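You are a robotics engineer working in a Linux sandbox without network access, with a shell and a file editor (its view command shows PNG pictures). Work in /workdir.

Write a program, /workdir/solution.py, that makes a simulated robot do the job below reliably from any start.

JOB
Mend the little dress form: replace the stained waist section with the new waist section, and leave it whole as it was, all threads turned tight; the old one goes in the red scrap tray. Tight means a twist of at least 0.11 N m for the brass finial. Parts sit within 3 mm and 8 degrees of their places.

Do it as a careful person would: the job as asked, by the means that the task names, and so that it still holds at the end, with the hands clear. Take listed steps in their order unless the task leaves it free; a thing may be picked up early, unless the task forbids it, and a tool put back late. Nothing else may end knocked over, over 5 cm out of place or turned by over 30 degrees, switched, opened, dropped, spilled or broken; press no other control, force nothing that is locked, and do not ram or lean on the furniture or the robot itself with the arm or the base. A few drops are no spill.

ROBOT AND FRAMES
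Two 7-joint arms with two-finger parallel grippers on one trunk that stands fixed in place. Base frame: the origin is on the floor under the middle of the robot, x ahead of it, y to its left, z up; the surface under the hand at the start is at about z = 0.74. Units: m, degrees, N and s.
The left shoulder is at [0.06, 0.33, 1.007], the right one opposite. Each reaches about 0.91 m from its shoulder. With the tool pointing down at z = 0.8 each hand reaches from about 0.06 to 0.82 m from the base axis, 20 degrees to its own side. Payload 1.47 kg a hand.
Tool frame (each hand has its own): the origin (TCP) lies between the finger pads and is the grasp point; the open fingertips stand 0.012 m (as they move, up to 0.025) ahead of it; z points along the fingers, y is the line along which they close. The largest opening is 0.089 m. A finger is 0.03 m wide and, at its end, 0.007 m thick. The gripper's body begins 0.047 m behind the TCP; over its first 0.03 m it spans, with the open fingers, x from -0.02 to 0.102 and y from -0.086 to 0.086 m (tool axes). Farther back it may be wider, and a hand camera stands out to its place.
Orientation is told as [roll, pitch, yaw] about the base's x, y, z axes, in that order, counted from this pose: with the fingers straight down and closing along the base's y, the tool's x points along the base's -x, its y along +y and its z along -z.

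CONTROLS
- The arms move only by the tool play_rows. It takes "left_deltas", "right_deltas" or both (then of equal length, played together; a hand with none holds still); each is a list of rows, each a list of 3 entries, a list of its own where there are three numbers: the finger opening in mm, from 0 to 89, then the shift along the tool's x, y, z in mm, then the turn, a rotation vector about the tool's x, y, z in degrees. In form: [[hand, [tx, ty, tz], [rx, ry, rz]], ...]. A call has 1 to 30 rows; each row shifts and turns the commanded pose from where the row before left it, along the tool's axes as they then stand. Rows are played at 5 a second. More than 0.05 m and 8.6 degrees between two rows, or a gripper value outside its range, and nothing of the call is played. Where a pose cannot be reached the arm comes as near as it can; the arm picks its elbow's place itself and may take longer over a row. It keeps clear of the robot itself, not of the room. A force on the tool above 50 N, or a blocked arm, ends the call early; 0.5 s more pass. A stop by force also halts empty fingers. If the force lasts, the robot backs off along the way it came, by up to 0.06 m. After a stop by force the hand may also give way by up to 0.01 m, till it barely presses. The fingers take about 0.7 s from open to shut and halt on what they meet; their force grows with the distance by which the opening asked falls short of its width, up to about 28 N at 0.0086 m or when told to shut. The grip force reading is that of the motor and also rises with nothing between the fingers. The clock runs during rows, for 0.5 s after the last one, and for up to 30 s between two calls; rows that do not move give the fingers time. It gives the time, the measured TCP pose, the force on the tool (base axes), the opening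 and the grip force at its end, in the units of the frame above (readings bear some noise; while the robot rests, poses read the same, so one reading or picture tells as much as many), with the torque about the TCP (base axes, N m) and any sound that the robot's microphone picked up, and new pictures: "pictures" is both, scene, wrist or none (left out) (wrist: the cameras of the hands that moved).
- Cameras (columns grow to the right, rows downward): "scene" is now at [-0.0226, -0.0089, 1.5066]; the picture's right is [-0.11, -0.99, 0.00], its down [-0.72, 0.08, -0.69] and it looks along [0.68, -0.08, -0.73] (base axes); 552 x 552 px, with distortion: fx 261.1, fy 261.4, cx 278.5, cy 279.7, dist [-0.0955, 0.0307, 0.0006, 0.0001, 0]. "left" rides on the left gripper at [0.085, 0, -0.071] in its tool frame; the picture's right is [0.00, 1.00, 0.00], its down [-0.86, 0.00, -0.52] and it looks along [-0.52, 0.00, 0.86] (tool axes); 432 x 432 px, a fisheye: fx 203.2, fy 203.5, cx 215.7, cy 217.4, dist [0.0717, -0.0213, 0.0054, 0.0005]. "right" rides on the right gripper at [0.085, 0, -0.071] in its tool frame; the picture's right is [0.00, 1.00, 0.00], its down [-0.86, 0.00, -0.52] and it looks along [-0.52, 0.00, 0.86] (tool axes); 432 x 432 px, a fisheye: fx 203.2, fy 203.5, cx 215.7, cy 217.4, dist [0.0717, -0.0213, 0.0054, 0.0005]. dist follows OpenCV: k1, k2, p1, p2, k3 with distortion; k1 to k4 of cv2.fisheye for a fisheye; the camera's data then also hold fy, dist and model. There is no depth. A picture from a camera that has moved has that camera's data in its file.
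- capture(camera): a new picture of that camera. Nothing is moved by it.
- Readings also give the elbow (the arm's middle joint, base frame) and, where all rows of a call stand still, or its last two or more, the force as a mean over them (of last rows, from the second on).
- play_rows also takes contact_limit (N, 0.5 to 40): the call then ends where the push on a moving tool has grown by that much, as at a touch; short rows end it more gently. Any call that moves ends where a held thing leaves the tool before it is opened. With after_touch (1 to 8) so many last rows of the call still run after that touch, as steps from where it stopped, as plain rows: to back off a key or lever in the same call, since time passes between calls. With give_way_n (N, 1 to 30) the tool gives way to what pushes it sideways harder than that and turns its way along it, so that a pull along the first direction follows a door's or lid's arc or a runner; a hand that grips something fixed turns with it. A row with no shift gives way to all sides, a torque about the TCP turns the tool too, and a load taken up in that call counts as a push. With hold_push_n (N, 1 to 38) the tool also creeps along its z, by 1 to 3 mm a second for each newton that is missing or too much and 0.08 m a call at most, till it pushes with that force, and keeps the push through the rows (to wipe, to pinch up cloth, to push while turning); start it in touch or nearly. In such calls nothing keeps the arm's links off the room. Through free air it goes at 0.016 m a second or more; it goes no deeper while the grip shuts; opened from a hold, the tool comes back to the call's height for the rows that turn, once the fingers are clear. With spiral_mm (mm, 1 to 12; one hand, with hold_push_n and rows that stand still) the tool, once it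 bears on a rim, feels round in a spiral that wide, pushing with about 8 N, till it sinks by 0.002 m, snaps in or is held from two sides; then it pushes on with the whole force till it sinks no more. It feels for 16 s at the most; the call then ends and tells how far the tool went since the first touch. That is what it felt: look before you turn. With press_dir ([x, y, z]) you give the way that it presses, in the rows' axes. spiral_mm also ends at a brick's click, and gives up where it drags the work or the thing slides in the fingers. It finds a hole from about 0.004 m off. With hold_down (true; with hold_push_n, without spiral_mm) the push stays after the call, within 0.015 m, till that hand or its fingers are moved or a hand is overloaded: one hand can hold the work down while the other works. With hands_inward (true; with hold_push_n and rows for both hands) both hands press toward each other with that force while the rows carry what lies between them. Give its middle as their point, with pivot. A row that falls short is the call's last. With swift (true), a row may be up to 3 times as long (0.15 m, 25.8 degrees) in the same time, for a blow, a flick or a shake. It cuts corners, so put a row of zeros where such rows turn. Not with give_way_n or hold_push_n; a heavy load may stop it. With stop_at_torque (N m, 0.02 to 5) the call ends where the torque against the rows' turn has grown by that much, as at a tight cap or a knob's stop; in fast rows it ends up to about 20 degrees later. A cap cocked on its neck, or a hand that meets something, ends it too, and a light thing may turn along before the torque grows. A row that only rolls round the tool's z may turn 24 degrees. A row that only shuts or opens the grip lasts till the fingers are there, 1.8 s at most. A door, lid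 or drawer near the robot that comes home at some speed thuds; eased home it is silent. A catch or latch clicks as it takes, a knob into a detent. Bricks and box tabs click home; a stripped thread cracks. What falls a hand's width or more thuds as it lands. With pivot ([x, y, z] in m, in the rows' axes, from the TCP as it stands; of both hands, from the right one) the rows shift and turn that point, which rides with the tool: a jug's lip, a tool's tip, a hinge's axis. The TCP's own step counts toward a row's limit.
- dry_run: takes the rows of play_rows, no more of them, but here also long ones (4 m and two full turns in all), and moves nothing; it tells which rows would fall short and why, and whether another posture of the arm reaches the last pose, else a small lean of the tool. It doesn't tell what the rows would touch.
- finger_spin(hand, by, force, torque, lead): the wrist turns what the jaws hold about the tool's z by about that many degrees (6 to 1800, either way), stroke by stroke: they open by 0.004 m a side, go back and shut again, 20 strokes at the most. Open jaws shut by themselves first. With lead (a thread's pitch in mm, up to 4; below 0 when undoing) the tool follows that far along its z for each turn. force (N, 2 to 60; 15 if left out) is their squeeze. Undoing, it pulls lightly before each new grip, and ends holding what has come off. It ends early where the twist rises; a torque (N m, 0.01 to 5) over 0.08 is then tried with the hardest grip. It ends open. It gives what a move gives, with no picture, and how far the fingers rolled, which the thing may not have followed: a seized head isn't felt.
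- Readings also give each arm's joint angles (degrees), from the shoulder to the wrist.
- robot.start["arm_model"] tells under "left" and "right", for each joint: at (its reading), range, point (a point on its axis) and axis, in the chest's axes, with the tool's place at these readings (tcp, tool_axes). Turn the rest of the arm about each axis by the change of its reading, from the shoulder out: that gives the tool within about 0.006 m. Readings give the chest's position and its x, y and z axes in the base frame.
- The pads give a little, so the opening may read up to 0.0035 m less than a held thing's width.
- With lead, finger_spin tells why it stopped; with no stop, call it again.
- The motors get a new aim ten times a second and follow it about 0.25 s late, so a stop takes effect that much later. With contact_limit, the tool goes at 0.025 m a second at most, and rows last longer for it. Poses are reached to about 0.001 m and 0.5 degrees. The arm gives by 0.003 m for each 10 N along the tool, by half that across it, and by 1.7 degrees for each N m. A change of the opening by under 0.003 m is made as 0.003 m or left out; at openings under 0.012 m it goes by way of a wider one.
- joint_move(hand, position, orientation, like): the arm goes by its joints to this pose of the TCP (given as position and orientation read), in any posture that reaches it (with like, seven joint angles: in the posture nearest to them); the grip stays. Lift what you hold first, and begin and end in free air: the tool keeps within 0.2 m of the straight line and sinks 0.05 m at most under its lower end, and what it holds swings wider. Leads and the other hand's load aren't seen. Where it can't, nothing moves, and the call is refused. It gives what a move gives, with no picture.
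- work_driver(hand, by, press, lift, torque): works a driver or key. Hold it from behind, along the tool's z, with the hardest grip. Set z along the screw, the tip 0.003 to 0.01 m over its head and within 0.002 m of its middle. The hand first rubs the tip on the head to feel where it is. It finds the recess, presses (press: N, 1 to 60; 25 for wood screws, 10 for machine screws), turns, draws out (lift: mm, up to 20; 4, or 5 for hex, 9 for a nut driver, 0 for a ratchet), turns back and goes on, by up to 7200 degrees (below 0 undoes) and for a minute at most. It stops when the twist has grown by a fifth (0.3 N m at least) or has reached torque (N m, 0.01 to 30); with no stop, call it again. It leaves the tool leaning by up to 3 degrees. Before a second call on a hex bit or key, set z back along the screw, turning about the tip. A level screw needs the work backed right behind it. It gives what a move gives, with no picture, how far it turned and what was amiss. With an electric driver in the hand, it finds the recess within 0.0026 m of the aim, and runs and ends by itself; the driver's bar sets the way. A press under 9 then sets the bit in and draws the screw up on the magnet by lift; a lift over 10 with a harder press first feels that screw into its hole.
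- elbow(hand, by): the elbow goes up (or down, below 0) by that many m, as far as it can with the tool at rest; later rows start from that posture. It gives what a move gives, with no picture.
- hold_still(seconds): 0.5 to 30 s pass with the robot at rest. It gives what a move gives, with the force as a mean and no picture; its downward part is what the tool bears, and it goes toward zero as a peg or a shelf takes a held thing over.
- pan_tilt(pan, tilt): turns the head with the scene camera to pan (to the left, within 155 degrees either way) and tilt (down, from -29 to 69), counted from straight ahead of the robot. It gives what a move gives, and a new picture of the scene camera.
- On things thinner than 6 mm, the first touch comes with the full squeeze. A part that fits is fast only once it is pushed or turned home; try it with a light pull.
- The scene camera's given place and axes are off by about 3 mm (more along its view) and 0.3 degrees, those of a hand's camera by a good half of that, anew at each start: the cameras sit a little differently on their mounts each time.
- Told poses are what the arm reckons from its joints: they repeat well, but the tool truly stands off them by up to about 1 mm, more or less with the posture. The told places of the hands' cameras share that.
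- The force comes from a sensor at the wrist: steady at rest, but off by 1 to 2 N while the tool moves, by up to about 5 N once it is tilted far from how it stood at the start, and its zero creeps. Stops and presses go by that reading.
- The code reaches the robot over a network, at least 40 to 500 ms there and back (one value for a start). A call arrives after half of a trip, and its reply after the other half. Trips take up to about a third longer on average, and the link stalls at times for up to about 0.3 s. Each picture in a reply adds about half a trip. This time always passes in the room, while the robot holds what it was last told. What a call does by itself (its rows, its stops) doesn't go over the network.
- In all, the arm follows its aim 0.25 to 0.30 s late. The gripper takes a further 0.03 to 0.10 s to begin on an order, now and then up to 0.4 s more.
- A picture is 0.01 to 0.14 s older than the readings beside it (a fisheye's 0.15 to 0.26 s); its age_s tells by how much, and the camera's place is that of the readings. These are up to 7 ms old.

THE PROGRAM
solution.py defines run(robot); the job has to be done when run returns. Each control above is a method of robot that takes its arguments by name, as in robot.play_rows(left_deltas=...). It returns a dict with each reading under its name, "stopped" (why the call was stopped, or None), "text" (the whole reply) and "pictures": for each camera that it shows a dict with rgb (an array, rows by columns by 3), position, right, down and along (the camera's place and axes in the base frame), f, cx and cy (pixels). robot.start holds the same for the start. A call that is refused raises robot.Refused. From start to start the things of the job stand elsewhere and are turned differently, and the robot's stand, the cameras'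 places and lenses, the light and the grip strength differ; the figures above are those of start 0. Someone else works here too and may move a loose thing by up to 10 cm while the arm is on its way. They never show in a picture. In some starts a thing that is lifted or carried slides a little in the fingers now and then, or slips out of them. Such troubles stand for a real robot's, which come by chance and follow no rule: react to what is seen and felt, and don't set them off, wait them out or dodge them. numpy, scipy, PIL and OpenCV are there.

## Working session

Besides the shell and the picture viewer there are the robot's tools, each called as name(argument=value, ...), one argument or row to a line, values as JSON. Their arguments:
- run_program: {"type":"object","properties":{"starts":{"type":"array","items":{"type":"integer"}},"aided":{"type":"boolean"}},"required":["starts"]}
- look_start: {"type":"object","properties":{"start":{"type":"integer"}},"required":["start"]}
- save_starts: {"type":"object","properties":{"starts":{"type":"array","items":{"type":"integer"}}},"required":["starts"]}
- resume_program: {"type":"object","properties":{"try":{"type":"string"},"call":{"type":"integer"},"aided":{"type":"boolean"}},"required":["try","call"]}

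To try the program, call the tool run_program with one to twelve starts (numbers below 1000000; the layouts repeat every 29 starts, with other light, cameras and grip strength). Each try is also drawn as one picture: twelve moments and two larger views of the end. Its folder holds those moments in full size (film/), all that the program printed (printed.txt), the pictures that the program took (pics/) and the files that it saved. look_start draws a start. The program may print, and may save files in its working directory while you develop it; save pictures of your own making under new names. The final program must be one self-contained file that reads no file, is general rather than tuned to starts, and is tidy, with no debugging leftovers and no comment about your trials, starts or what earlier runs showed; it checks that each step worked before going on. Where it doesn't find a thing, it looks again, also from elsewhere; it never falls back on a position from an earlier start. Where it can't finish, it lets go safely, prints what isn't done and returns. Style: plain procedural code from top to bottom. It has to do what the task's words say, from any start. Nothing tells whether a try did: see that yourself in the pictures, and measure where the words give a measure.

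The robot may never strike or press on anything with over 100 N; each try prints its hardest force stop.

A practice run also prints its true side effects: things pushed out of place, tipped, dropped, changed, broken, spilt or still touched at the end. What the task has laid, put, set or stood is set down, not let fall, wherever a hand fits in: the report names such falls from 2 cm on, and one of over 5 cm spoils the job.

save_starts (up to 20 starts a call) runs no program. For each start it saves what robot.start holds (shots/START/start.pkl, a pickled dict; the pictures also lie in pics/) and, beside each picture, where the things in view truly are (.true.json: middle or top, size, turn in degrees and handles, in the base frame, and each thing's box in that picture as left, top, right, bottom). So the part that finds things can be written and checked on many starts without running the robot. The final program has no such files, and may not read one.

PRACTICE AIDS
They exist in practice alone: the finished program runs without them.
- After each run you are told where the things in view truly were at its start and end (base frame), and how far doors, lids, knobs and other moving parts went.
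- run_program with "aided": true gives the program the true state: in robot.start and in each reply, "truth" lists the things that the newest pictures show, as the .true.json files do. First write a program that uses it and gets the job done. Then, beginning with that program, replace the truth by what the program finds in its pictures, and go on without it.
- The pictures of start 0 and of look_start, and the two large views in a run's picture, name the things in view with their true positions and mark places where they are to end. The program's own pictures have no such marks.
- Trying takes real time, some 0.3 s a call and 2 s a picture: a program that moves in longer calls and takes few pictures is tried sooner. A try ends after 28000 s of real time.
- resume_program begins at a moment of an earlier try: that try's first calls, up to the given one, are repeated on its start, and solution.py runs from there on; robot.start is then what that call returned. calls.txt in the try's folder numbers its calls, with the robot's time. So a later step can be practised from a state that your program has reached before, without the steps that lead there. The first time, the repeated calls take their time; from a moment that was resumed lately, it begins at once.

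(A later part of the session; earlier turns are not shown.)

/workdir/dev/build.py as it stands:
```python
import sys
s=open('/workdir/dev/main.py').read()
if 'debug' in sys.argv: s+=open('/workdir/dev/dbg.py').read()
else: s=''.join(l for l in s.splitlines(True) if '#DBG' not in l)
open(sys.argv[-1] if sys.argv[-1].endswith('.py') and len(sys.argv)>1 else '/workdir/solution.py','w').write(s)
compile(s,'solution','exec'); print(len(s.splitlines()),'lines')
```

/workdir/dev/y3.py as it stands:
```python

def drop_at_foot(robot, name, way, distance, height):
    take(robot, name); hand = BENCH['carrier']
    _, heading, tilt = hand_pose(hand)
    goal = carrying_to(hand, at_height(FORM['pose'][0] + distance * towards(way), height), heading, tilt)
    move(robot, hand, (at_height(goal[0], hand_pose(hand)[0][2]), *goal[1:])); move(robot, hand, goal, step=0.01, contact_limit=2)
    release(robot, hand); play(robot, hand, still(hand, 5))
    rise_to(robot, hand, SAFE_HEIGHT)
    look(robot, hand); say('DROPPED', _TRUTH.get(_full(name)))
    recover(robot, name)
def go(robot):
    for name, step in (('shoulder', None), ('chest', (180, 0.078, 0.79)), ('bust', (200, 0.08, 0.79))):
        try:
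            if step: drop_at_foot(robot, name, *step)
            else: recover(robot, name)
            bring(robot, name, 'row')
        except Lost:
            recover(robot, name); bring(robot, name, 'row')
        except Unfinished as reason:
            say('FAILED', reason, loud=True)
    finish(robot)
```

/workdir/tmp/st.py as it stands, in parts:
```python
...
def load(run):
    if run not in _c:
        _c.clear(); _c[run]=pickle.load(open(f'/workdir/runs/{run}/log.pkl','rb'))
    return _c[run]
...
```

```bash
cd /workdir && grep "\-\-\-\- shoulder row\| row [lr]" runs/063_start2054/log.txt runs/058_start65/log.txt; sed -i "s/for name, step in .*/for name, step in (('shoulder', (180, 0.074, 0.785)), ('chest', (160, 0.076, 0.785)), ('bust', (200, 0.078, 0.785)), ('rib', (175, 0.068, 0.785))):/" dev/y3.py; T=$(grep "\-\-\-\- shoulder row" runs/058_start65/log.txt | cut -d' ' -f1); python3 dev/res.py dev/y3.py 058_start65:$T
```

```text
runs/063_start2054/log.txt:11 row right left 0.37
runs/063_start2054/log.txt:226 ---- shoulder row
runs/058_start65/log.txt:11 row right left 0.37
runs/058_start65/log.txt:228 ---- shoulder row
058_start65 t 228.2 call ['131', '228.2', 's', 'play_rows']grep: warning: stray \ before -
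grep: warning: stray \ before -
grep: warning: stray \ before -
grep: warning: stray \ before -
grep: warning: stray \ before -
grep: warning: stray \ before -
```

resume_program(
  try="058_start65",
  call=131,
  aided=true,
)

```text
start 65: the program ran to its end; ended at 1007 s after 411 calls; force stops 0; side effects: none; picture: runs/072_start65/film.png
truly, at the start (base frame, m): dress form foot middle [0.664, 0.09, 0.86], turned -104.0 degrees; seat section middle [0.666, 0.089, 0.806], turned -105.0 degrees; hip section middle [0.666, 0.089, 0.828], turned -105.0 degrees; new waist section middle [0.53, 0.262, 0.755], turned -84.0 degrees; rib section middle [0.661, 0.091, 0.872], turned -105.0 degrees; bust section middle [0.659, 0.091, 0.894], turned -105.0 degrees; chest section middle [0.66, 0.091, 0.916], turned -105.0 degrees; shoulder section middle [0.664, 0.09, 0.938], turned -105.0 degrees; neck block middle [0.664, 0.09, 0.959], turned -105.0 degrees; brass finial middle [0.664, 0.09, 0.986], turned -104.0 degrees; stained waist section middle [0.664, 0.09, 0.85], turned -105.0 degrees; red scrap tray top [0.572, -0.099, 0.744], turned -75.0 degrees
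truly, at the end (base frame, m): dress form foot middle [0.664, 0.086, 0.86], turned -99.0 degrees; seat section middle [0.666, 0.086, 0.806], turned -96.0 degrees; hip section middle [0.666, 0.083, 0.973], turned -100.0 degrees; new waist section middle [0.53, 0.262, 0.755], turned -84.0 degrees; rib section middle [0.37, -0.043, 0.751], turned -90.0 degrees; bust section middle [0.37, 0.055, 0.751], turned -88.0 degrees; chest section middle [0.369, 0.162, 0.751], turned -90.0 degrees; shoulder section middle [0.369, 0.273, 0.751], turned -90.0 degrees; neck block middle [0.369, 0.358, 0.75], turned -89.0 degrees; brass finial middle [0.401, 0.521, 0.757], turned -59.0 degrees; stained waist section middle [0.67, 0.068, 0.991], turned -101.0 degrees; red scrap tray top [0.572, -0.099, 0.744], turned -75.0 degrees
267 RECOVER shoulder [0.5852 0
341 DRAG push shoulder 0.0 (([
429 RECOVER chest [0.586  0.10
471 DRAG push chest 0.0 (([0.6
604 RECOVER bust [0.584  0.053
657 DRAG pinch bust 87.1261728
709 SHORT (([0.3157, 0.0613, 1
709 UNWIND l[0.315  0.0617 1.1
782 RECOVER rib [0.591  0.087 
826 DRAG push rib 0.0 (([0.597
885 DRAG pinch rib 72.89999999
```

```bash
cd /workdir && cp tmp/final_064.py solution.py; grep -v " form \| lens\| bias\| top \| held \| on post\| follow \| grip " runs/072_start65/log.txt | sed 's/ F\[.*//; s/, .foot_top.*//; s/.size.: [^]]*]//' | cut -c1-135 | head -70
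```

```text
267 DROPPED {'name': 'shoulder section', 'centre': [0.584, 0.085, 0.757], , 'yaw': -101.0, 'tilt': 17
267 RECOVER shoulder [0.5852 0.0769 1.05  ]
282 search shoulder [('[ 0.8916 -0.3602  0.7406] yaw -38 up 1.00', (0.56)), ('[0.5878 0.0853 0.7436] yaw -99 up 0.96', (0.55)), ('[ 0.9
291 inspect shoulder None q0.00 None 
305 inspect shoulder [0.5882 0.0849 0.7457] yaw 79 up 0.94 q0.88 0 | err [-0.   0.1 -1.1] true yaw -101.0 tilt 17
319 inspect shoulder [0.585  0.0842 0.7461] yaw -96 up 0.95 q0.82 0 | err [-1.8 -2.2 -0.3] true yaw -101.0 tilt 17
325 inspect shoulder [0.5868 0.0846 0.7453] yaw -101 up 0.96 q0.83 0 | err [ 0.3 -0.3 -1. ] true yaw -101.0 tilt 17
325 ---- shoulder row
341 DRAG push shoulder 0.0 (([0.6162, 0.1592, 0.7796]), (-41.20353839950485), 55) [0.5712 0.0812 0.7796] l[0.616  0.1593 0.7795] -41/55
345 dragged l[0.5717 0.0826 0.7794] -41/55
358 inspect shoulder [0.5581 0.0425 0.7388] yaw -95 up 1.00 q0.84 1 | err [-0.3 -0.5 -1.2] true yaw -94.0 tilt 0
369 take shoulder right (([0.558 , 0.0326, 0.7653]), (85.44145870708408), 60) None
371 take shoulder right (([0.5588, 0.0357, 0.7665]), (85.88711138196925), 60) None
386 down shoulder 0.1 r[0.3698 0.2664 0.7673] 90/60
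423    TEXT None ['heard: thud']
429 DROPPED {'name': 'chest section', 'centre': [0.591, 0.114, 0.758], , 'yaw': -111.0, 'tilt': 15
429 RECOVER chest [0.586  0.1081 1.0501]
442 search chest [('[0.5973 0.1127 0.7395] yaw -113 up 1.00', (0.78)), ('[ 0.8929 -0.3537  0.7418] yaw -22 up 1.00', (0.51)), ('[0.3616
449 inspect chest [0.5968 0.1103 0.7464] yaw -111 up 0.97 q0.91 0 | err [-0.1 -1.2 -1.9] true yaw -111.0 tilt 15
453 inspect chest [0.5966 0.1104 0.7475] yaw -111 up 0.97 q0.91 0 | err [-0.5 -1.4 -0.9] true yaw -111.0 tilt 15
458 inspect chest [0.5967 0.1104 0.747 ] yaw -111 up 0.97 q0.92 0 | err [-0.3 -1.5 -1.3] true yaw -111.0 tilt 15
458 ---- chest row
471 DRAG push chest 0.0 (([0.6271, 0.1837, 0.7804]), (-80.56581828098422), 55) [0.5821 0.1058 0.7804] l[0.6272 0.1847 0.781 ] -80/55
475 dragged l[0.5825 0.1054 0.7805] -81/55
486 inspect chest [0.5518 0.0686 0.7373] yaw -107 up 1.00 q0.92 1 | err [ 0.2 -1.3 -2.7] true yaw -107.0 tilt 0
500 take chest left (([0.5456, 0.0613, 0.7658]), (72.59808875827974), 50) 50
514 down chest 3.3 l[0.3716 0.1543 0.7691] 89/50
532 inspect chest [0.3738 0.1646 0.7377] yaw -91 up 1.00 q0.86 1 | err [-0.9 -0.3 -2.3] true yaw -91.0 tilt 0
542 take chest right (([0.37  , 0.1547, 0.7642]), (89.38180394634765), 60) None
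544 take chest right (([0.3709, 0.1582, 0.7665]), (89.63877634368282), 60) None
557 down chest -0.3 r[0.3704 0.1555 0.7671] 90/60
604 DROPPED {'name': 'bust section', 'centre': [0.585, 0.059, 0.757], , 'yaw': -99.0, 'tilt': 14
604 RECOVER bust [0.584  0.0536 1.0489]
618 search bust [('[0.5866 0.0597 0.7398] yaw 85 up 0.96', (0.86)), ('[ 0.8888 -0.3601  0.7394] yaw 170 up 1.00', (0.54)), ('[0.3609 0.
632 inspect bust [0.5899 0.0582 0.7477] yaw -99 up 0.97 q0.86 0 | err [-1.7 -0.7  0.5] true yaw -99.0 tilt 14
636 inspect bust [0.5898 0.0583 0.748 ] yaw -99 up 0.97 q0.88 0 | err [-2.  -0.8  0.6] true yaw -99.0 tilt 14
640 inspect bust [0.5898 0.0589 0.7485] yaw -99 up 0.97 q0.89 0 | err [-2.1 -0.2  1.1] true yaw -99.0 tilt 14
640 ---- bust row
657 DRAG pinch bust 87.12617288107081 (([0.5771, 0.047 , 0.7719]), (51.496475045165084), 55) [0.4901 0.0237 0.7719] l[0.5764 0.047  0.7
662 dragged l[0.4904 0.023  0.7722] 51/55
675 inspect bust [0.5046 0.034  0.7383] yaw -100 up 1.00 q0.87 1 | err [-0.7 -1.3 -1.7] true yaw -100.0 tilt 0
679 take bust left (([0.5003, 0.0347, 0.7642]), (-99.78634045701902), 0) 0
693 down bust -0.3 l[0.37   0.0595 0.7638] -90/0
703 inspect bust [0.3749 0.0599 0.7372] yaw -90 up 1.00 q0.85 1 | err [ 0.5 -1.1 -2.8] true yaw -90.0 tilt 0
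709 SHORT (([0.3157, 0.0613, 1.17  ]), (-180.89999999999998), (6.567793741621436e-17)) l[0.315  0.0617 1.1424] -181/0
709 UNWIND l[0.315  0.0617 1.1424] -181/0
721 take bust right (([0.3704, 0.05  , 0.7638]), (89.5676407519889), 60) None
723 take bust right (([0.3703, 0.0537, 0.7665]), (89.89501442173204), 60) None
736 down bust 1.8 r[0.3693 0.0508 0.7684] 90/60
782 DROPPED {'name': 'rib section', 'centre': [0.591, 0.093, 0.758], , 'yaw': -98.0, 'tilt': 23
782 RECOVER rib [0.591  0.087  1.0512]
797 search rib [('[0.5952 0.0899 0.7423] yaw -100 up 0.97', (0.93)), ('[ 0.8847 -0.3597  0.7391] yaw -47 up 1.00', (0.62)), ('[0.3642 0
804 inspect rib [0.5965 0.0907 0.7475] yaw -100 up 0.92 q0.93 0 | err [-1.3 -1.  -1.5] true yaw -98.0 tilt 23
807 inspect rib [0.5959 0.0912 0.7477] yaw -99 up 0.92 q0.94 0 | err [-1.8 -0.7 -1.2] true yaw -98.0 tilt 23
810 inspect rib [0.5953 0.0914 0.7475] yaw -99 up 0.94 q0.92 0 | err [-2.  -0.7 -1.2] true yaw -98.0 tilt 23
810 ---- rib row
826 DRAG push rib 0.0 (([0.5978, 0.0204, 0.7805]), (21.054747176241335), 55) [0.5745 0.1073 0.7805] l[0.5979 0.0208 0.7805] 21/55
831 dragged l[0.5737 0.1081 0.781 ] 21/55
845 inspect rib [0.5803 0.1469 0.7375] yaw -133 up 1.00 q0.87 0 | err [-0.7 -0.3 -2.5] true yaw -132.0 tilt 0
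857 inspect rib [0.5795 0.1469 0.7384] yaw -132 up 1.00 q0.87 0 | err [-1.5 -0.3 -1.6] true yaw -132.0 tilt 0
868 inspect rib [0.5801 0.1467 0.7375] yaw -133 up 1.00 q0.89 0 | err [-0.9 -0.4 -2.5] true yaw -132.0 tilt 0
885 DRAG pinch rib 72.89999999999944 (([0.5717, 0.139 , 0.7691]), (47.0420263889053), 55) [0.4937 0.094  0.7691] l[0.5707 0.1398 0.7687
890 dragged l[0.4941 0.0946 0.769 ] 47/55
907 inspect rib [0.5035 0.1011 0.7381] yaw -132 up 1.00 q0.90 0 | err [-1.5 -1.  -1.9] true yaw -133.0 tilt 0
918 inspect rib [0.5047 0.101  0.7371] yaw -133 up 1.00 q0.84 0 | err [-0.3 -1.1 -2.9] true yaw -133.0 tilt 0
930 inspect rib [0.5035 0.1013 0.7383] yaw -132 up 1.00 q0.87 0 | err [-1.5 -0.9 -1.7] true yaw -133.0 tilt 0
934 take rib left (([0.5015, 0.1031, 0.7642]), (-132.08705893926464), 0) 0
949 down rib 0.1 l[ 0.37   -0.0401  0.7636] -88/0
964 inspect rib [ 0.3721 -0.0391  0.7342] yaw -89 up 1.00 q0.79 0 | err [-0.7 -0.1 -5.8] true yaw -89.0 tilt 0
968 inspect rib [ 0.3717 -0.0391  0.7347] yaw -90 up 1.00 q0.83 0 | err [-1.1 -0.2 -5.3] true yaw -89.0 tilt 0
```

```bash
cd /workdir && python3 - <<'E'
import pickle,numpy as np
D=pickle.load(open('runs/072_start65/log.pkl','rb')); last=None
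for i,e in enumerate(D['log']):
    t=e['truth'].get('hip section'); w=e['truth'].get('stained waist section'); f=e['truth'].get('dress form foot')
    if t:
        k=(t['centre'][2],w['centre'][2],f['yaw'])
        if k!=last: print(i,e['now']['t'],t['centre'],w['centre'],f['centre'],f['yaw'],f['tilt'])
        last=k
E
grep -v " lens\| bias" runs/072_start65/log.txt | tail -22 | cut -c1-150
```

```text
0 233.1 [0.666, 0.09, 0.828] [0.664, 0.09, 0.85] [0.664, 0.09, 0.86] -104.0 0
72 428.6 [0.666, 0.086, 0.828] [0.664, 0.086, 0.85] [0.664, 0.086, 0.86] -99.0 0
209 781.9 [0.666, 0.083, 0.973] [0.67, 0.068, 0.991] [0.664, 0.086, 0.86] -99.0 0
890 dragged l[0.4941 0.0946 0.769 ] 47/55 F[-0.3, -0.3, -0.1] M[0.03, -0.01, 0.01] g52.5
907 inspect rib [0.5035 0.1011 0.7381] yaw -132 up 1.00 q0.90 0 | err [-1.5 -1.  -1.9] true yaw -133.0 tilt 0
918 inspect rib [0.5047 0.101  0.7371] yaw -133 up 1.00 q0.84 0 | err [-0.3 -1.1 -2.9] true yaw -133.0 tilt 0
930 inspect rib [0.5035 0.1013 0.7383] yaw -132 up 1.00 q0.87 0 | err [-1.5 -0.9 -1.7] true yaw -133.0 tilt 0
934 take rib left (([0.5015, 0.1031, 0.7642]), (-132.08705893926464), 0) 0
935 follow rib [0.504  0.1012 0.7396] yaw -134 up 1.00 q0.90 | err [-1.  -0.9 -0.4] true yaw -133.0 tilt 0
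940 follow rib [0.5038 0.1014 0.7403] yaw -133 up 1.00 q0.87 | err [-1.2 -0.7  0.3] true yaw -133.0 tilt 0
941 grip rib l[0.5018 0.1025 0.7634] -132/0 F[0.0, -0.3, 0.4] M[0.01, -0.02, 0.0] g51.9
949 down rib 0.1 l[ 0.37   -0.0401  0.7636] -88/0 F[-0.5, -0.2, 0.7] M[0.01, -0.07, 0.01] g51.9
954 follow rib [ 0.3729 -0.0388  0.7391] yaw -90 up 1.00 q0.86 | err [ 0.2  0.2 -0.9] true yaw -89.0 tilt 0
964 inspect rib [ 0.3721 -0.0391  0.7342] yaw -89 up 1.00 q0.79 0 | err [-0.7 -0.1 -5.8] true yaw -89.0 tilt 0
968 inspect rib [ 0.3717 -0.0391  0.7347] yaw -90 up 1.00 q0.83 0 | err [-1.1 -0.2 -5.3] true yaw -89.0 tilt 0
971 inspect rib [ 0.3717 -0.0393  0.7344] yaw -90 up 1.00 q0.83 0 | err [-1.  -0.3 -5.6] true yaw -89.0 tilt 0
978 take rib right (([ 0.3689, -0.0493,  0.7609]), (89.86498435090937), 60) None
978 follow rib [ 0.3729 -0.0354  0.7388] yaw -89 up 1.00 q0.93 | err [ 0.2  3.5 -1.2] true yaw -89.0 tilt 0
980 take rib right (([ 0.3704, -0.0455,  0.7665]), (91.09758916875751), 60) None
981 follow rib [ 0.3731 -0.0355  0.74  ] yaw -89 up 1.00 q0.94 | err [0.3 3.5 0. ] true yaw -89.0 tilt 0
986 follow rib [ 0.3734 -0.0359  0.7393] yaw -89 up 1.00 q0.92 | err [ 0.6  3.1 -0.7] true yaw -89.0 tilt 0
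987 grip rib r[ 0.3708 -0.045   0.7662] 91/60 F[0.2, -0.5, -0.8] M[0.21, -0.04, 0.02] g51.9
993 down rib -0.1 r[ 0.3707 -0.049   0.7663] 90/60 F[0.2, -0.8, -0.5] M[0.23, -0.02, 0.04] g51.9
998 follow rib [ 0.3729 -0.0396  0.7391] yaw -90 up 1.00 q0.95 | err [ 0.1  3.4 -0.9] true yaw -90.0 tilt 0
1007 END
```

```bash
cd /workdir && cp dev/main.py dev/main_073.py && python3 dev/build.py tmp/clean.py && awk 'length>120{print FILENAME": "FNR": "length}' tmp/clean.py; python3 dev/build.py debug
```

```text
1446 lines
1529 lines
```

run_program(
  starts=[3014,3027,3015,3002,3024,3025],
)

```text
start 3014: the program ran to its end; ended at 890 s after 496 calls; force stops 0; side effects: none; picture: runs/073_start3014/film.png
truly, at the start (base frame, m): dress form foot middle [0.61, 0.105, 0.86], turned -78.0 degrees; seat section middle [0.612, 0.106, 0.806], turned -78.0 degrees; hip section middle [0.612, 0.105, 0.828], turned -78.0 degrees; new waist section middle [0.614, 0.302, 0.755], turned -94.0 degrees; rib section middle [0.607, 0.104, 0.872], turned -78.0 degrees; bust section middle [0.605, 0.104, 0.894], turned -78.0 degrees; chest section middle [0.606, 0.104, 0.916], turned -78.0 degrees; shoulder section middle [0.611, 0.105, 0.938], turned -78.0 degrees; neck block middle [0.61, 0.105, 0.959], turned -78.0 degrees; brass finial middle [0.61, 0.105, 0.986], turned -78.0 degrees; stained waist section middle [0.61, 0.105, 0.85], turned -78.0 degrees; red scrap tray top [0.619, -0.064, 0.744], turned -90.0 degrees
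truly, at the end (base frame, m): dress form foot middle [0.61, 0.105, 0.86], turned -78.0 degrees; seat section middle [0.613, 0.105, 0.806], turned -78.0 degrees; hip section middle [0.613, 0.105, 0.828], turned -78.0 degrees; new waist section middle [0.611, 0.105, 0.85], turned -79.0 degrees; rib section middle [0.607, 0.104, 0.872], turned -80.0 degrees; bust section middle [0.606, 0.104, 0.894], turned -80.0 degrees; chest section middle [0.607, 0.104, 0.916], turned -80.0 degrees; shoulder section middle [0.611, 0.105, 0.938], turned -80.0 degrees; neck block middle [0.611, 0.105, 0.959], turned -86.0 degrees; brass finial middle [0.61, 0.105, 0.986], turned -70.0 degrees; stained waist section middle [0.619, -0.064, 0.755], turned -15.0 degrees; red scrap tray top [0.62, -0.064, 0.744], turned -90.0 degrees
The dress form is mended; its finial bore a twist of 0.30 N m.

start 3027: the program ran to its end; ended at 1005 s after 611 calls; force stops 0; side effects: none; picture: runs/073_start3027/film.png
truly, at the start (base frame, m): dress form foot middle [0.665, -0.023, 0.86], turned -74.0 degrees; seat section middle [0.668, -0.022, 0.806], turned -74.0 degrees; hip section middle [0.667, -0.022, 0.828], turned -74.0 degrees; new waist section middle [0.58, 0.143, 0.755], turned -86.0 degrees; rib section middle [0.663, -0.024, 0.872], turned -74.0 degrees; bust section middle [0.661, -0.024, 0.894], turned -74.0 degrees; chest section middle [0.662, -0.024, 0.916], turned -74.0 degrees; shoulder section middle [0.666, -0.023, 0.938], turned -74.0 degrees; neck block middle [0.665, -0.023, 0.959], turned -74.0 degrees; brass finial middle [0.665, -0.023, 0.986], turned -74.0 degrees; stained waist section middle [0.666, -0.023, 0.85], turned -74.0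 degrees; red scrap tray top [0.486, -0.202, 0.744], turned -109.0 degrees; red scrap tray middle [0.486, -0.202, 0.752], turned -109.0 degrees
truly, at the end (base frame, m): dress form foot middle [0.666, -0.022, 0.86], turned -73.0 degrees; seat section middle [0.668, -0.022, 0.806], turned -73.0 degrees; hip section middle [0.668, -0.022, 0.828], turned -73.0 degrees; new waist section middle [0.666, -0.022, 0.85], turned -72.0 degrees; rib section middle [0.663, -0.023, 0.872], turned -73.0 degrees; bust section middle [0.661, -0.024, 0.894], turned -72.0 degrees; chest section middle [0.662, -0.023, 0.916], turned -73.0 degrees; shoulder section middle [0.666, -0.022, 0.938], turned -73.0 degrees; neck block middle [0.666, -0.022, 0.959], turned -73.0 degrees; brass finial middle [0.666, -0.022, 0.986], turned -23.0 degrees; stained waist section middle [0.488, -0.204, 0.755], turned -45.0 degrees; red scrap tray top [0.487, -0.203, 0.744], turned -109.0 degrees
The dress form is mended; its finial bore a twist of 0.26 N m.

start 3015: the program ran to its end; ended at 881 s after 550 calls; force stops 0; side effects: none; picture: runs/073_start3015/film.png
truly, at the start (base frame, m): dress form foot middle [0.576, 0.02, 0.86], turned -98.0 degrees; seat section middle [0.578, 0.02, 0.806], turned -98.0 degrees; hip section middle [0.578, 0.02, 0.828], turned -98.0 degrees; new waist section middle [0.602, 0.198, 0.755], turned -101.0 degrees; rib section middle [0.573, 0.021, 0.872], turned -98.0 degrees; bust section middle [0.571, 0.021, 0.894], turned -98.0 degrees; chest section middle [0.572, 0.021, 0.916], turned -98.0 degrees; shoulder section middle [0.576, 0.02, 0.938], turned -98.0 degrees; neck block middle [0.576, 0.02, 0.959], turned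 -98.0 degrees; brass finial middle [0.576, 0.02, 0.986], turned -98.0 degrees; stained waist section middle [0.576, 0.02, 0.85], turned -98.0 degrees; red scrap tray top [0.541, -0.151, 0.744], turned -87.0 degrees
truly, at the end (base frame, m): dress form foot middle [0.576, 0.02, 0.86], turned -97.0 degrees; seat section middle [0.579, 0.02, 0.806], turned -97.0 degrees; hip section middle [0.579, 0.02, 0.828], turned -97.0 degrees; new waist section middle [0.576, 0.021, 0.85], turned -97.0 degrees; rib section middle [0.573, 0.02, 0.872], turned -97.0 degrees; bust section middle [0.571, 0.021, 0.894], turned -97.0 degrees; chest section middle [0.572, 0.021, 0.916], turned -97.0 degrees; shoulder section middle [0.576, 0.021, 0.938], turned -97.0 degrees; neck block middle [0.576, 0.02, 0.959], turned -91.0 degrees; brass finial middle [0.576, 0.02, 0.986], turned -4.0 degrees; stained waist section middle [0.541, -0.152, 0.755], turned -94.0 degrees; red scrap tray top [0.541, -0.151, 0.744], turned -87.0 degrees
422 RECOVER rib [ 0.3695 -0.02
641 SLIP finial r[0.3973 0.275
641 RECOVER finial [0.3973 0.2
The dress form is mended; its finial bore a twist of 0.28 N m.

start 3002: the program ran to its end; ended at 1026 s after 605 calls; force stops 0; side effects: none; picture: runs/073_start3002/film.png
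truly, at the start (base frame, m): dress form foot middle [0.72, 0.172, 0.86], turned -112.0 degrees; seat section middle [0.722, 0.171, 0.806], turned -112.0 degrees; hip section middle [0.722, 0.171, 0.828], turned -112.0 degrees; new waist section middle [0.589, 0.337, 0.755], turned -90.0 degrees; rib section middle [0.717, 0.173, 0.872], turned -112.0 degrees; bust section middle [0.716, 0.174, 0.894], turned -112.0 degrees; chest section middle [0.717, 0.173, 0.916], turned -112.0 degrees; shoulder section middle [0.721, 0.172, 0.938], turned -112.0 degrees; neck block middle [0.72, 0.172, 0.959], turned -112.0 degrees; brass finial middle [0.72, 0.172, 0.986], turned -112.0 degrees; stained waist section middle [0.72, 0.172, 0.85], turned -112.0 degrees; red scrap tray top [0.525, 0.049, 0.744], turned -108.0 degrees; green spares tray middle [0.588, 0.337, 0.746], turned -90.0 degrees; red scrap tray middle [0.525, 0.049, 0.752], turned -108.0 degrees
truly, at the end (base frame, m): dress form foot middle [0.722, 0.172, 0.86], turned -111.0 degrees; seat section middle [0.724, 0.171, 0.806], turned -112.0 degrees; hip section middle [0.724, 0.171, 0.828], turned -112.0 degrees; new waist section middle [0.723, 0.172, 0.85], turned -111.0 degrees; rib section middle [0.719, 0.173, 0.872], turned -111.0 degrees; bust section middle [0.718, 0.173, 0.894], turned -111.0 degrees; chest section middle [0.718, 0.173, 0.916], turned -111.0 degrees; shoulder section middle [0.723, 0.172, 0.938], turned -110.0 degrees; neck block middle [0.722, 0.172, 0.959], turned -110.0 degrees; brass finial middle [0.722, 0.172, 0.986], turned -69.0 degrees; stained waist section middle [0.521, 0.049, 0.755], turned -109.0 degrees; red scrap tray top [0.526, 0.05, 0.744], turned -108.0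 degrees
The dress form is mended; its finial bore a twist of 0.28 N m.

start 3024: the program ran to its end; ended at 871 s after 531 calls; force stops 0; side effects: none; picture: runs/073_start3024/film.png
truly, at the start (base frame, m): dress form foot middle [0.513, 0.011, 0.86], turned -75.0 degrees; seat section middle [0.515, 0.011, 0.806], turned -75.0 degrees; hip section middle [0.515, 0.011, 0.828], turned -75.0 degrees; new waist section middle [0.574, 0.205, 0.755], turned -102.0 degrees; rib section middle [0.511, 0.01, 0.872], turned -75.0 degrees; bust section middle [0.509, 0.009, 0.894], turned -75.0 degrees; chest section middle [0.51, 0.01, 0.916], turned -75.0 degrees; shoulder section middle [0.514, 0.011, 0.938], turned -75.0 degrees; neck block middle [0.513, 0.011, 0.959], turned -75.0 degrees; brass finial middle [0.513, 0.011, 0.986], turned -75.0 degrees; stained waist section middle [0.513, 0.011, 0.85], turned -75.0 degrees; red scrap tray top [0.501, -0.17, 0.744], turned -94.0 degrees; red scrap tray middle [0.501, -0.17, 0.752], turned -94.0 degrees
truly, at the end (base frame, m): dress form foot middle [0.513, 0.011, 0.86], turned -75.0 degrees; seat section middle [0.515, 0.012, 0.806], turned -74.0 degrees; hip section middle [0.515, 0.012, 0.828], turned -74.0 degrees; new waist section middle [0.513, 0.012, 0.85], turned -75.0 degrees; rib section middle [0.51, 0.011, 0.872], turned -74.0 degrees; bust section middle [0.508, 0.01, 0.894], turned -75.0 degrees; chest section middle [0.509, 0.011, 0.916], turned -76.0 degrees; shoulder section middle [0.513, 0.012, 0.938], turned -76.0 degrees; neck block middle [0.513, 0.012, 0.959], turned -69.0 degrees; brass finial middle [0.513, 0.011, 0.986], turned -83.0 degrees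; stained waist section middle [0.505, -0.17, 0.755], turned -30.0 degrees; red scrap tray top [0.501, -0.17, 0.744], turned -94.0 degrees
162 SLIP finial l[ 0.3402 -0.3
162 RECOVER finial [ 0.3402 -0
633 SLIP finial l[ 0.3405 -0.3
633 RECOVER finial [ 0.3405 -0
The dress form is mended; its finial bore a twist of 0.29 N m.

start 3025: the program ran to its end; ended at 836 s after 492 calls; force stops 0; side effects: none; picture: runs/073_start3025/film.png
truly, at the start (base frame, m): dress form foot middle [0.653, 0.174, 0.86], turned -74.0 degrees; seat section middle [0.656, 0.175, 0.806], turned -74.0 degrees; hip section middle [0.656, 0.175, 0.828], turned -74.0 degrees; new waist section middle [0.65, 0.346, 0.755], turned -100.0 degrees; rib section middle [0.651, 0.173, 0.872], turned -74.0 degrees; bust section middle [0.649, 0.173, 0.894], turned -74.0 degrees; chest section middle [0.65, 0.173, 0.916], turned -74.0 degrees; shoulder section middle [0.654, 0.174, 0.938], turned -74.0 degrees; neck block middle [0.654, 0.174, 0.959], turned -74.0 degrees; brass finial middle [0.653, 0.174, 0.986], turned -74.0 degrees; stained waist section middle [0.654, 0.174, 0.85], turned -74.0 degrees; red scrap tray top [0.648, 0.004, 0.744], turned -93.0 degrees
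truly, at the end (base frame, m): dress form foot middle [0.653, 0.175, 0.86], turned -73.0 degrees; seat section middle [0.655, 0.176, 0.806], turned -73.0 degrees; hip section middle [0.655, 0.176, 0.828], turned -73.0 degrees; new waist section middle [0.653, 0.175, 0.85], turned -73.0 degrees; rib section middle [0.65, 0.174, 0.872], turned -73.0 degrees; bust section middle [0.648, 0.173, 0.894], turned -73.0 degrees; chest section middle [0.649, 0.174, 0.916], turned -73.0 degrees; shoulder section middle [0.654, 0.175, 0.938], turned -73.0 degrees; neck block middle [0.653, 0.176, 0.959], turned -64.0 degrees; brass finial middle [0.653, 0.175, 0.986], turned -71.0 degrees; stained waist section middle [0.649, 0.006, 0.755], turned -15.0 degrees; red scrap tray top [0.648, 0.004, 0.744], turned -93.0 degrees
The dress form is mended; its finial bore a twist of 0.29 N m.
```

```bash
cd /workdir && grep -H "tighten\|False" runs/073_*/log.txt | grep "tighten\|screw " | grep -v unscrew | sed 's#runs/073_start##; s#/log.txt##; s/ F\[.*//' | cut -c1-130
```

```text
3002:974 screw 1.6 False l[0.7215 0.1727 1.0014] -55/20
3002:991 tighten [-0.03 -0.04  0.16  0.23  0.28] l[0.7217 0.1719 1.0016] 4/20
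3014:838 screw -1.0 False l[0.6103 0.1055 0.9964] 85/-0
3014:852 tighten [0.07 0.17 0.21 0.3 ] l[0.6102 0.1053 0.9981] 0/0
3015:832 screw 0.1 False l[0.5759 0.0202 0.9976] -150/-0
3015:848 tighten [0.01 0.12 0.17 0.19 0.28] l[0.5759 0.0205 0.998 ] -14/0
3024:822 screw -0.5 False l[0.5133 0.0107 0.9979] 72/-0
3024:834 tighten [0.05 0.16 0.19 0.29] l[0.5136 0.0115 0.9983] -13/0
3025:784 screw 0.4 False l[0.6536 0.1753 0.9972] -134/-0
3025:802 tighten [0.03 0.1  0.14 0.2  0.24 0.29] l[0.6533 0.1748 0.9979] -4/0
3027:963 screw -0.1 False r[ 0.6642 -0.0214  1.0008] -4/20
3027:976 tighten [0.01 0.17 0.21 0.26] r[ 0.6652 -0.0222  1.0011] 50/20
```

```bash
cd /workdir && for r in 3025 3014 3024 3015 3027; do echo == $r; grep "grip neck\|held neck\|above neck\|slide neck\|down neck\|SPIRAL neck" runs/073_start$r/log.txt | sed 's/ M\[[^]]*\]//' | cut -c1-100; done
```

```text
== 3025
185 grip neck l[0.6508 0.1834 0.9763] -75/60 F[0.0, 0.2, -0.2] g28.9
191 held neck moved [-0.3  0.4  0. ] lean 0.4 q0.84 
199 down neck -0.1 l[ 0.371  -0.3063  0.7676] -90/60 F[0.3, -0.2, 0.3] g28.3
616 grip neck l[ 0.3713 -0.3051  0.7662] -90/60 F[0.3, 0.6, -0.1] g28.3
622 held neck moved [0.1 0.2 0. ] lean 0.5 q0.81 
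626 held neck moved [ 0.7 -1.8  0. ] lean 8.8 q0.69 
628 above neck  l[0.6497 0.1846 1.0114] -73/60 F[0.3, 0.4, -0.2] g28.3
630 slide neck 16.5 l[0.6494 0.1843 0.9918] -73/60 F[0.5, -0.6, 0.5] g28.3
634 SPIRAL neck 0.0 l[0.6502 0.184  0.9753] -73/60 F[0.4, 0.7, 0.7] g28.3
== 3014
204 grip neck l[0.6078 0.1142 0.9757] -78/60 F[-0.9, 0.7, 0.6] g28.7
209 held neck moved [ 0.3 -0.4  0. ] lean 1.1 q0.84 
217 down neck 1.6 l[ 0.3687 -0.3056  0.7668] -90/60 F[-0.8, 0.0, 0.7] g28.7
636 grip neck l[ 0.3699 -0.3042  0.7676] -90/60 F[-0.5, 0.4, 1.2] g28.7
642 held neck moved [-0.2  1.   0. ] lean 1.4 q0.86 
645 held neck moved [ 0.1 -0.5  0. ] lean 8.3 q0.67 
647 above neck  l[0.6082 0.1136 1.0125] -79/60 F[-0.2, 0.3, 0.9] g28.7
649 slide neck -0.2 l[0.6083 0.1134 0.9763] -79/60 F[-0.4, 0.6, 2.1] g28.4
== 3024
193 grip neck l[0.5108 0.0226 0.9761] -75/60 F[-0.6, -0.7, -0.1] g28.8
198 held neck moved [-0.5  0.5  0. ] lean 0.7 q0.88 
206 down neck 0.6 l[ 0.3394 -0.3055  0.7667] -90/60 F[-0.5, -0.8, 0.0] g28.8
600 grip neck l[ 0.3393 -0.306   0.7672] -90/60 F[-0.7, -0.7, 0.2] g28.8
607 held neck moved [0.  2.2 0. ] lean 1.0 q0.85 
610 held neck moved [-0.2 -0.3  0. ] lean 7.0 q0.74 
611 above neck  l[0.5111 0.0221 1.0127] -75/60 F[-0.4, -0.6, -0.2] g28.3
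614 slide neck -0.3 l[0.5118 0.0217 0.9758] -75/60 F[-0.8, -0.7, 0.8] g28.3
== 3015
179 grip neck r[0.5741 0.0101 0.976 ] 82/60 F[0.0, 0.4, 0.3] g28.9
184 held neck moved [-0.3  0.   0. ] lean 0.5 q0.70 
190 down neck -0.5 r[0.3706 0.3755 0.7671] 90/60 F[0.1, 0.4, 0.5] g28.9
588 grip neck r[0.3705 0.374  0.7677] 90/60 F[0.0, 0.0, 0.2] g28.9
595 held neck moved [ 0.3 -1.   0. ] lean 1.0 q0.74 
597 held neck moved [0.4 0.4 0. ] lean 4.1 q0.64 
600 above neck  r[0.5742 0.01   1.0123] 83/61 F[-0.1, 0.2, -0.1] g28.9
602 slide neck 16.5 r[0.5742 0.0103 0.9932] 83/60 F[-1.0, -1.7, 2.8] g28.9
621 SPIRAL neck -0.3 r[0.5747 0.008  0.9764] 82/61 F[1.0, 4.1, 2.9] g28.9
== 3027
308 grip neck l[ 0.6636 -0.0132  0.9763] -71/60 F[-0.2, 0.1, -0.7] g28.9
314 held neck moved [ 0.9 -0.3  0. ] lean 1.4 q0.87 
320 down neck 0.6 l[ 0.3229 -0.3036  0.7675] -90/60 F[0.7, 0.0, -0.2] g28.9
683 grip neck l[ 0.3232 -0.3051  0.7665] -90/60 F[0.1, 0.2, -0.7] g28.9
688 held neck moved [-0.1  0.5  0. ] lean 1.4 q0.81 
690 held neck moved [0.1 0.1 0. ] lean 7.5 q0.74 
693 above neck  l[ 0.6639 -0.0144  1.0108] -72/60 F[0.2, 0.0, -0.8] g28.9
696 slide neck -0.9 l[ 0.6642 -0.0148  0.9745] -72/60 F[-0.1, -0.2, 0.3] g28.9
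```

```bash
cd /workdir && ls && cat dev/build.py && wc -l dev/main.py && diff dev/main.py dev/main_073.py && echo same
```

```text
dev
pics
runs
shots
solution.py
start0
tmp
import sys
s=open('/workdir/dev/main.py').read()
if 'debug' in sys.argv: s+=open('/workdir/dev/dbg.py').read()
else: s=''.join(l for l in s.splitlines(True) if '#DBG' not in l)
open(sys.argv[-1] if sys.argv[-1].endswith('.py') and len(sys.argv)>1 else '/workdir/solution.py','w').write(s)
compile(s,'solution','exec'); print(len(s.splitlines()),'lines')
1492 dev/main.py
same
```

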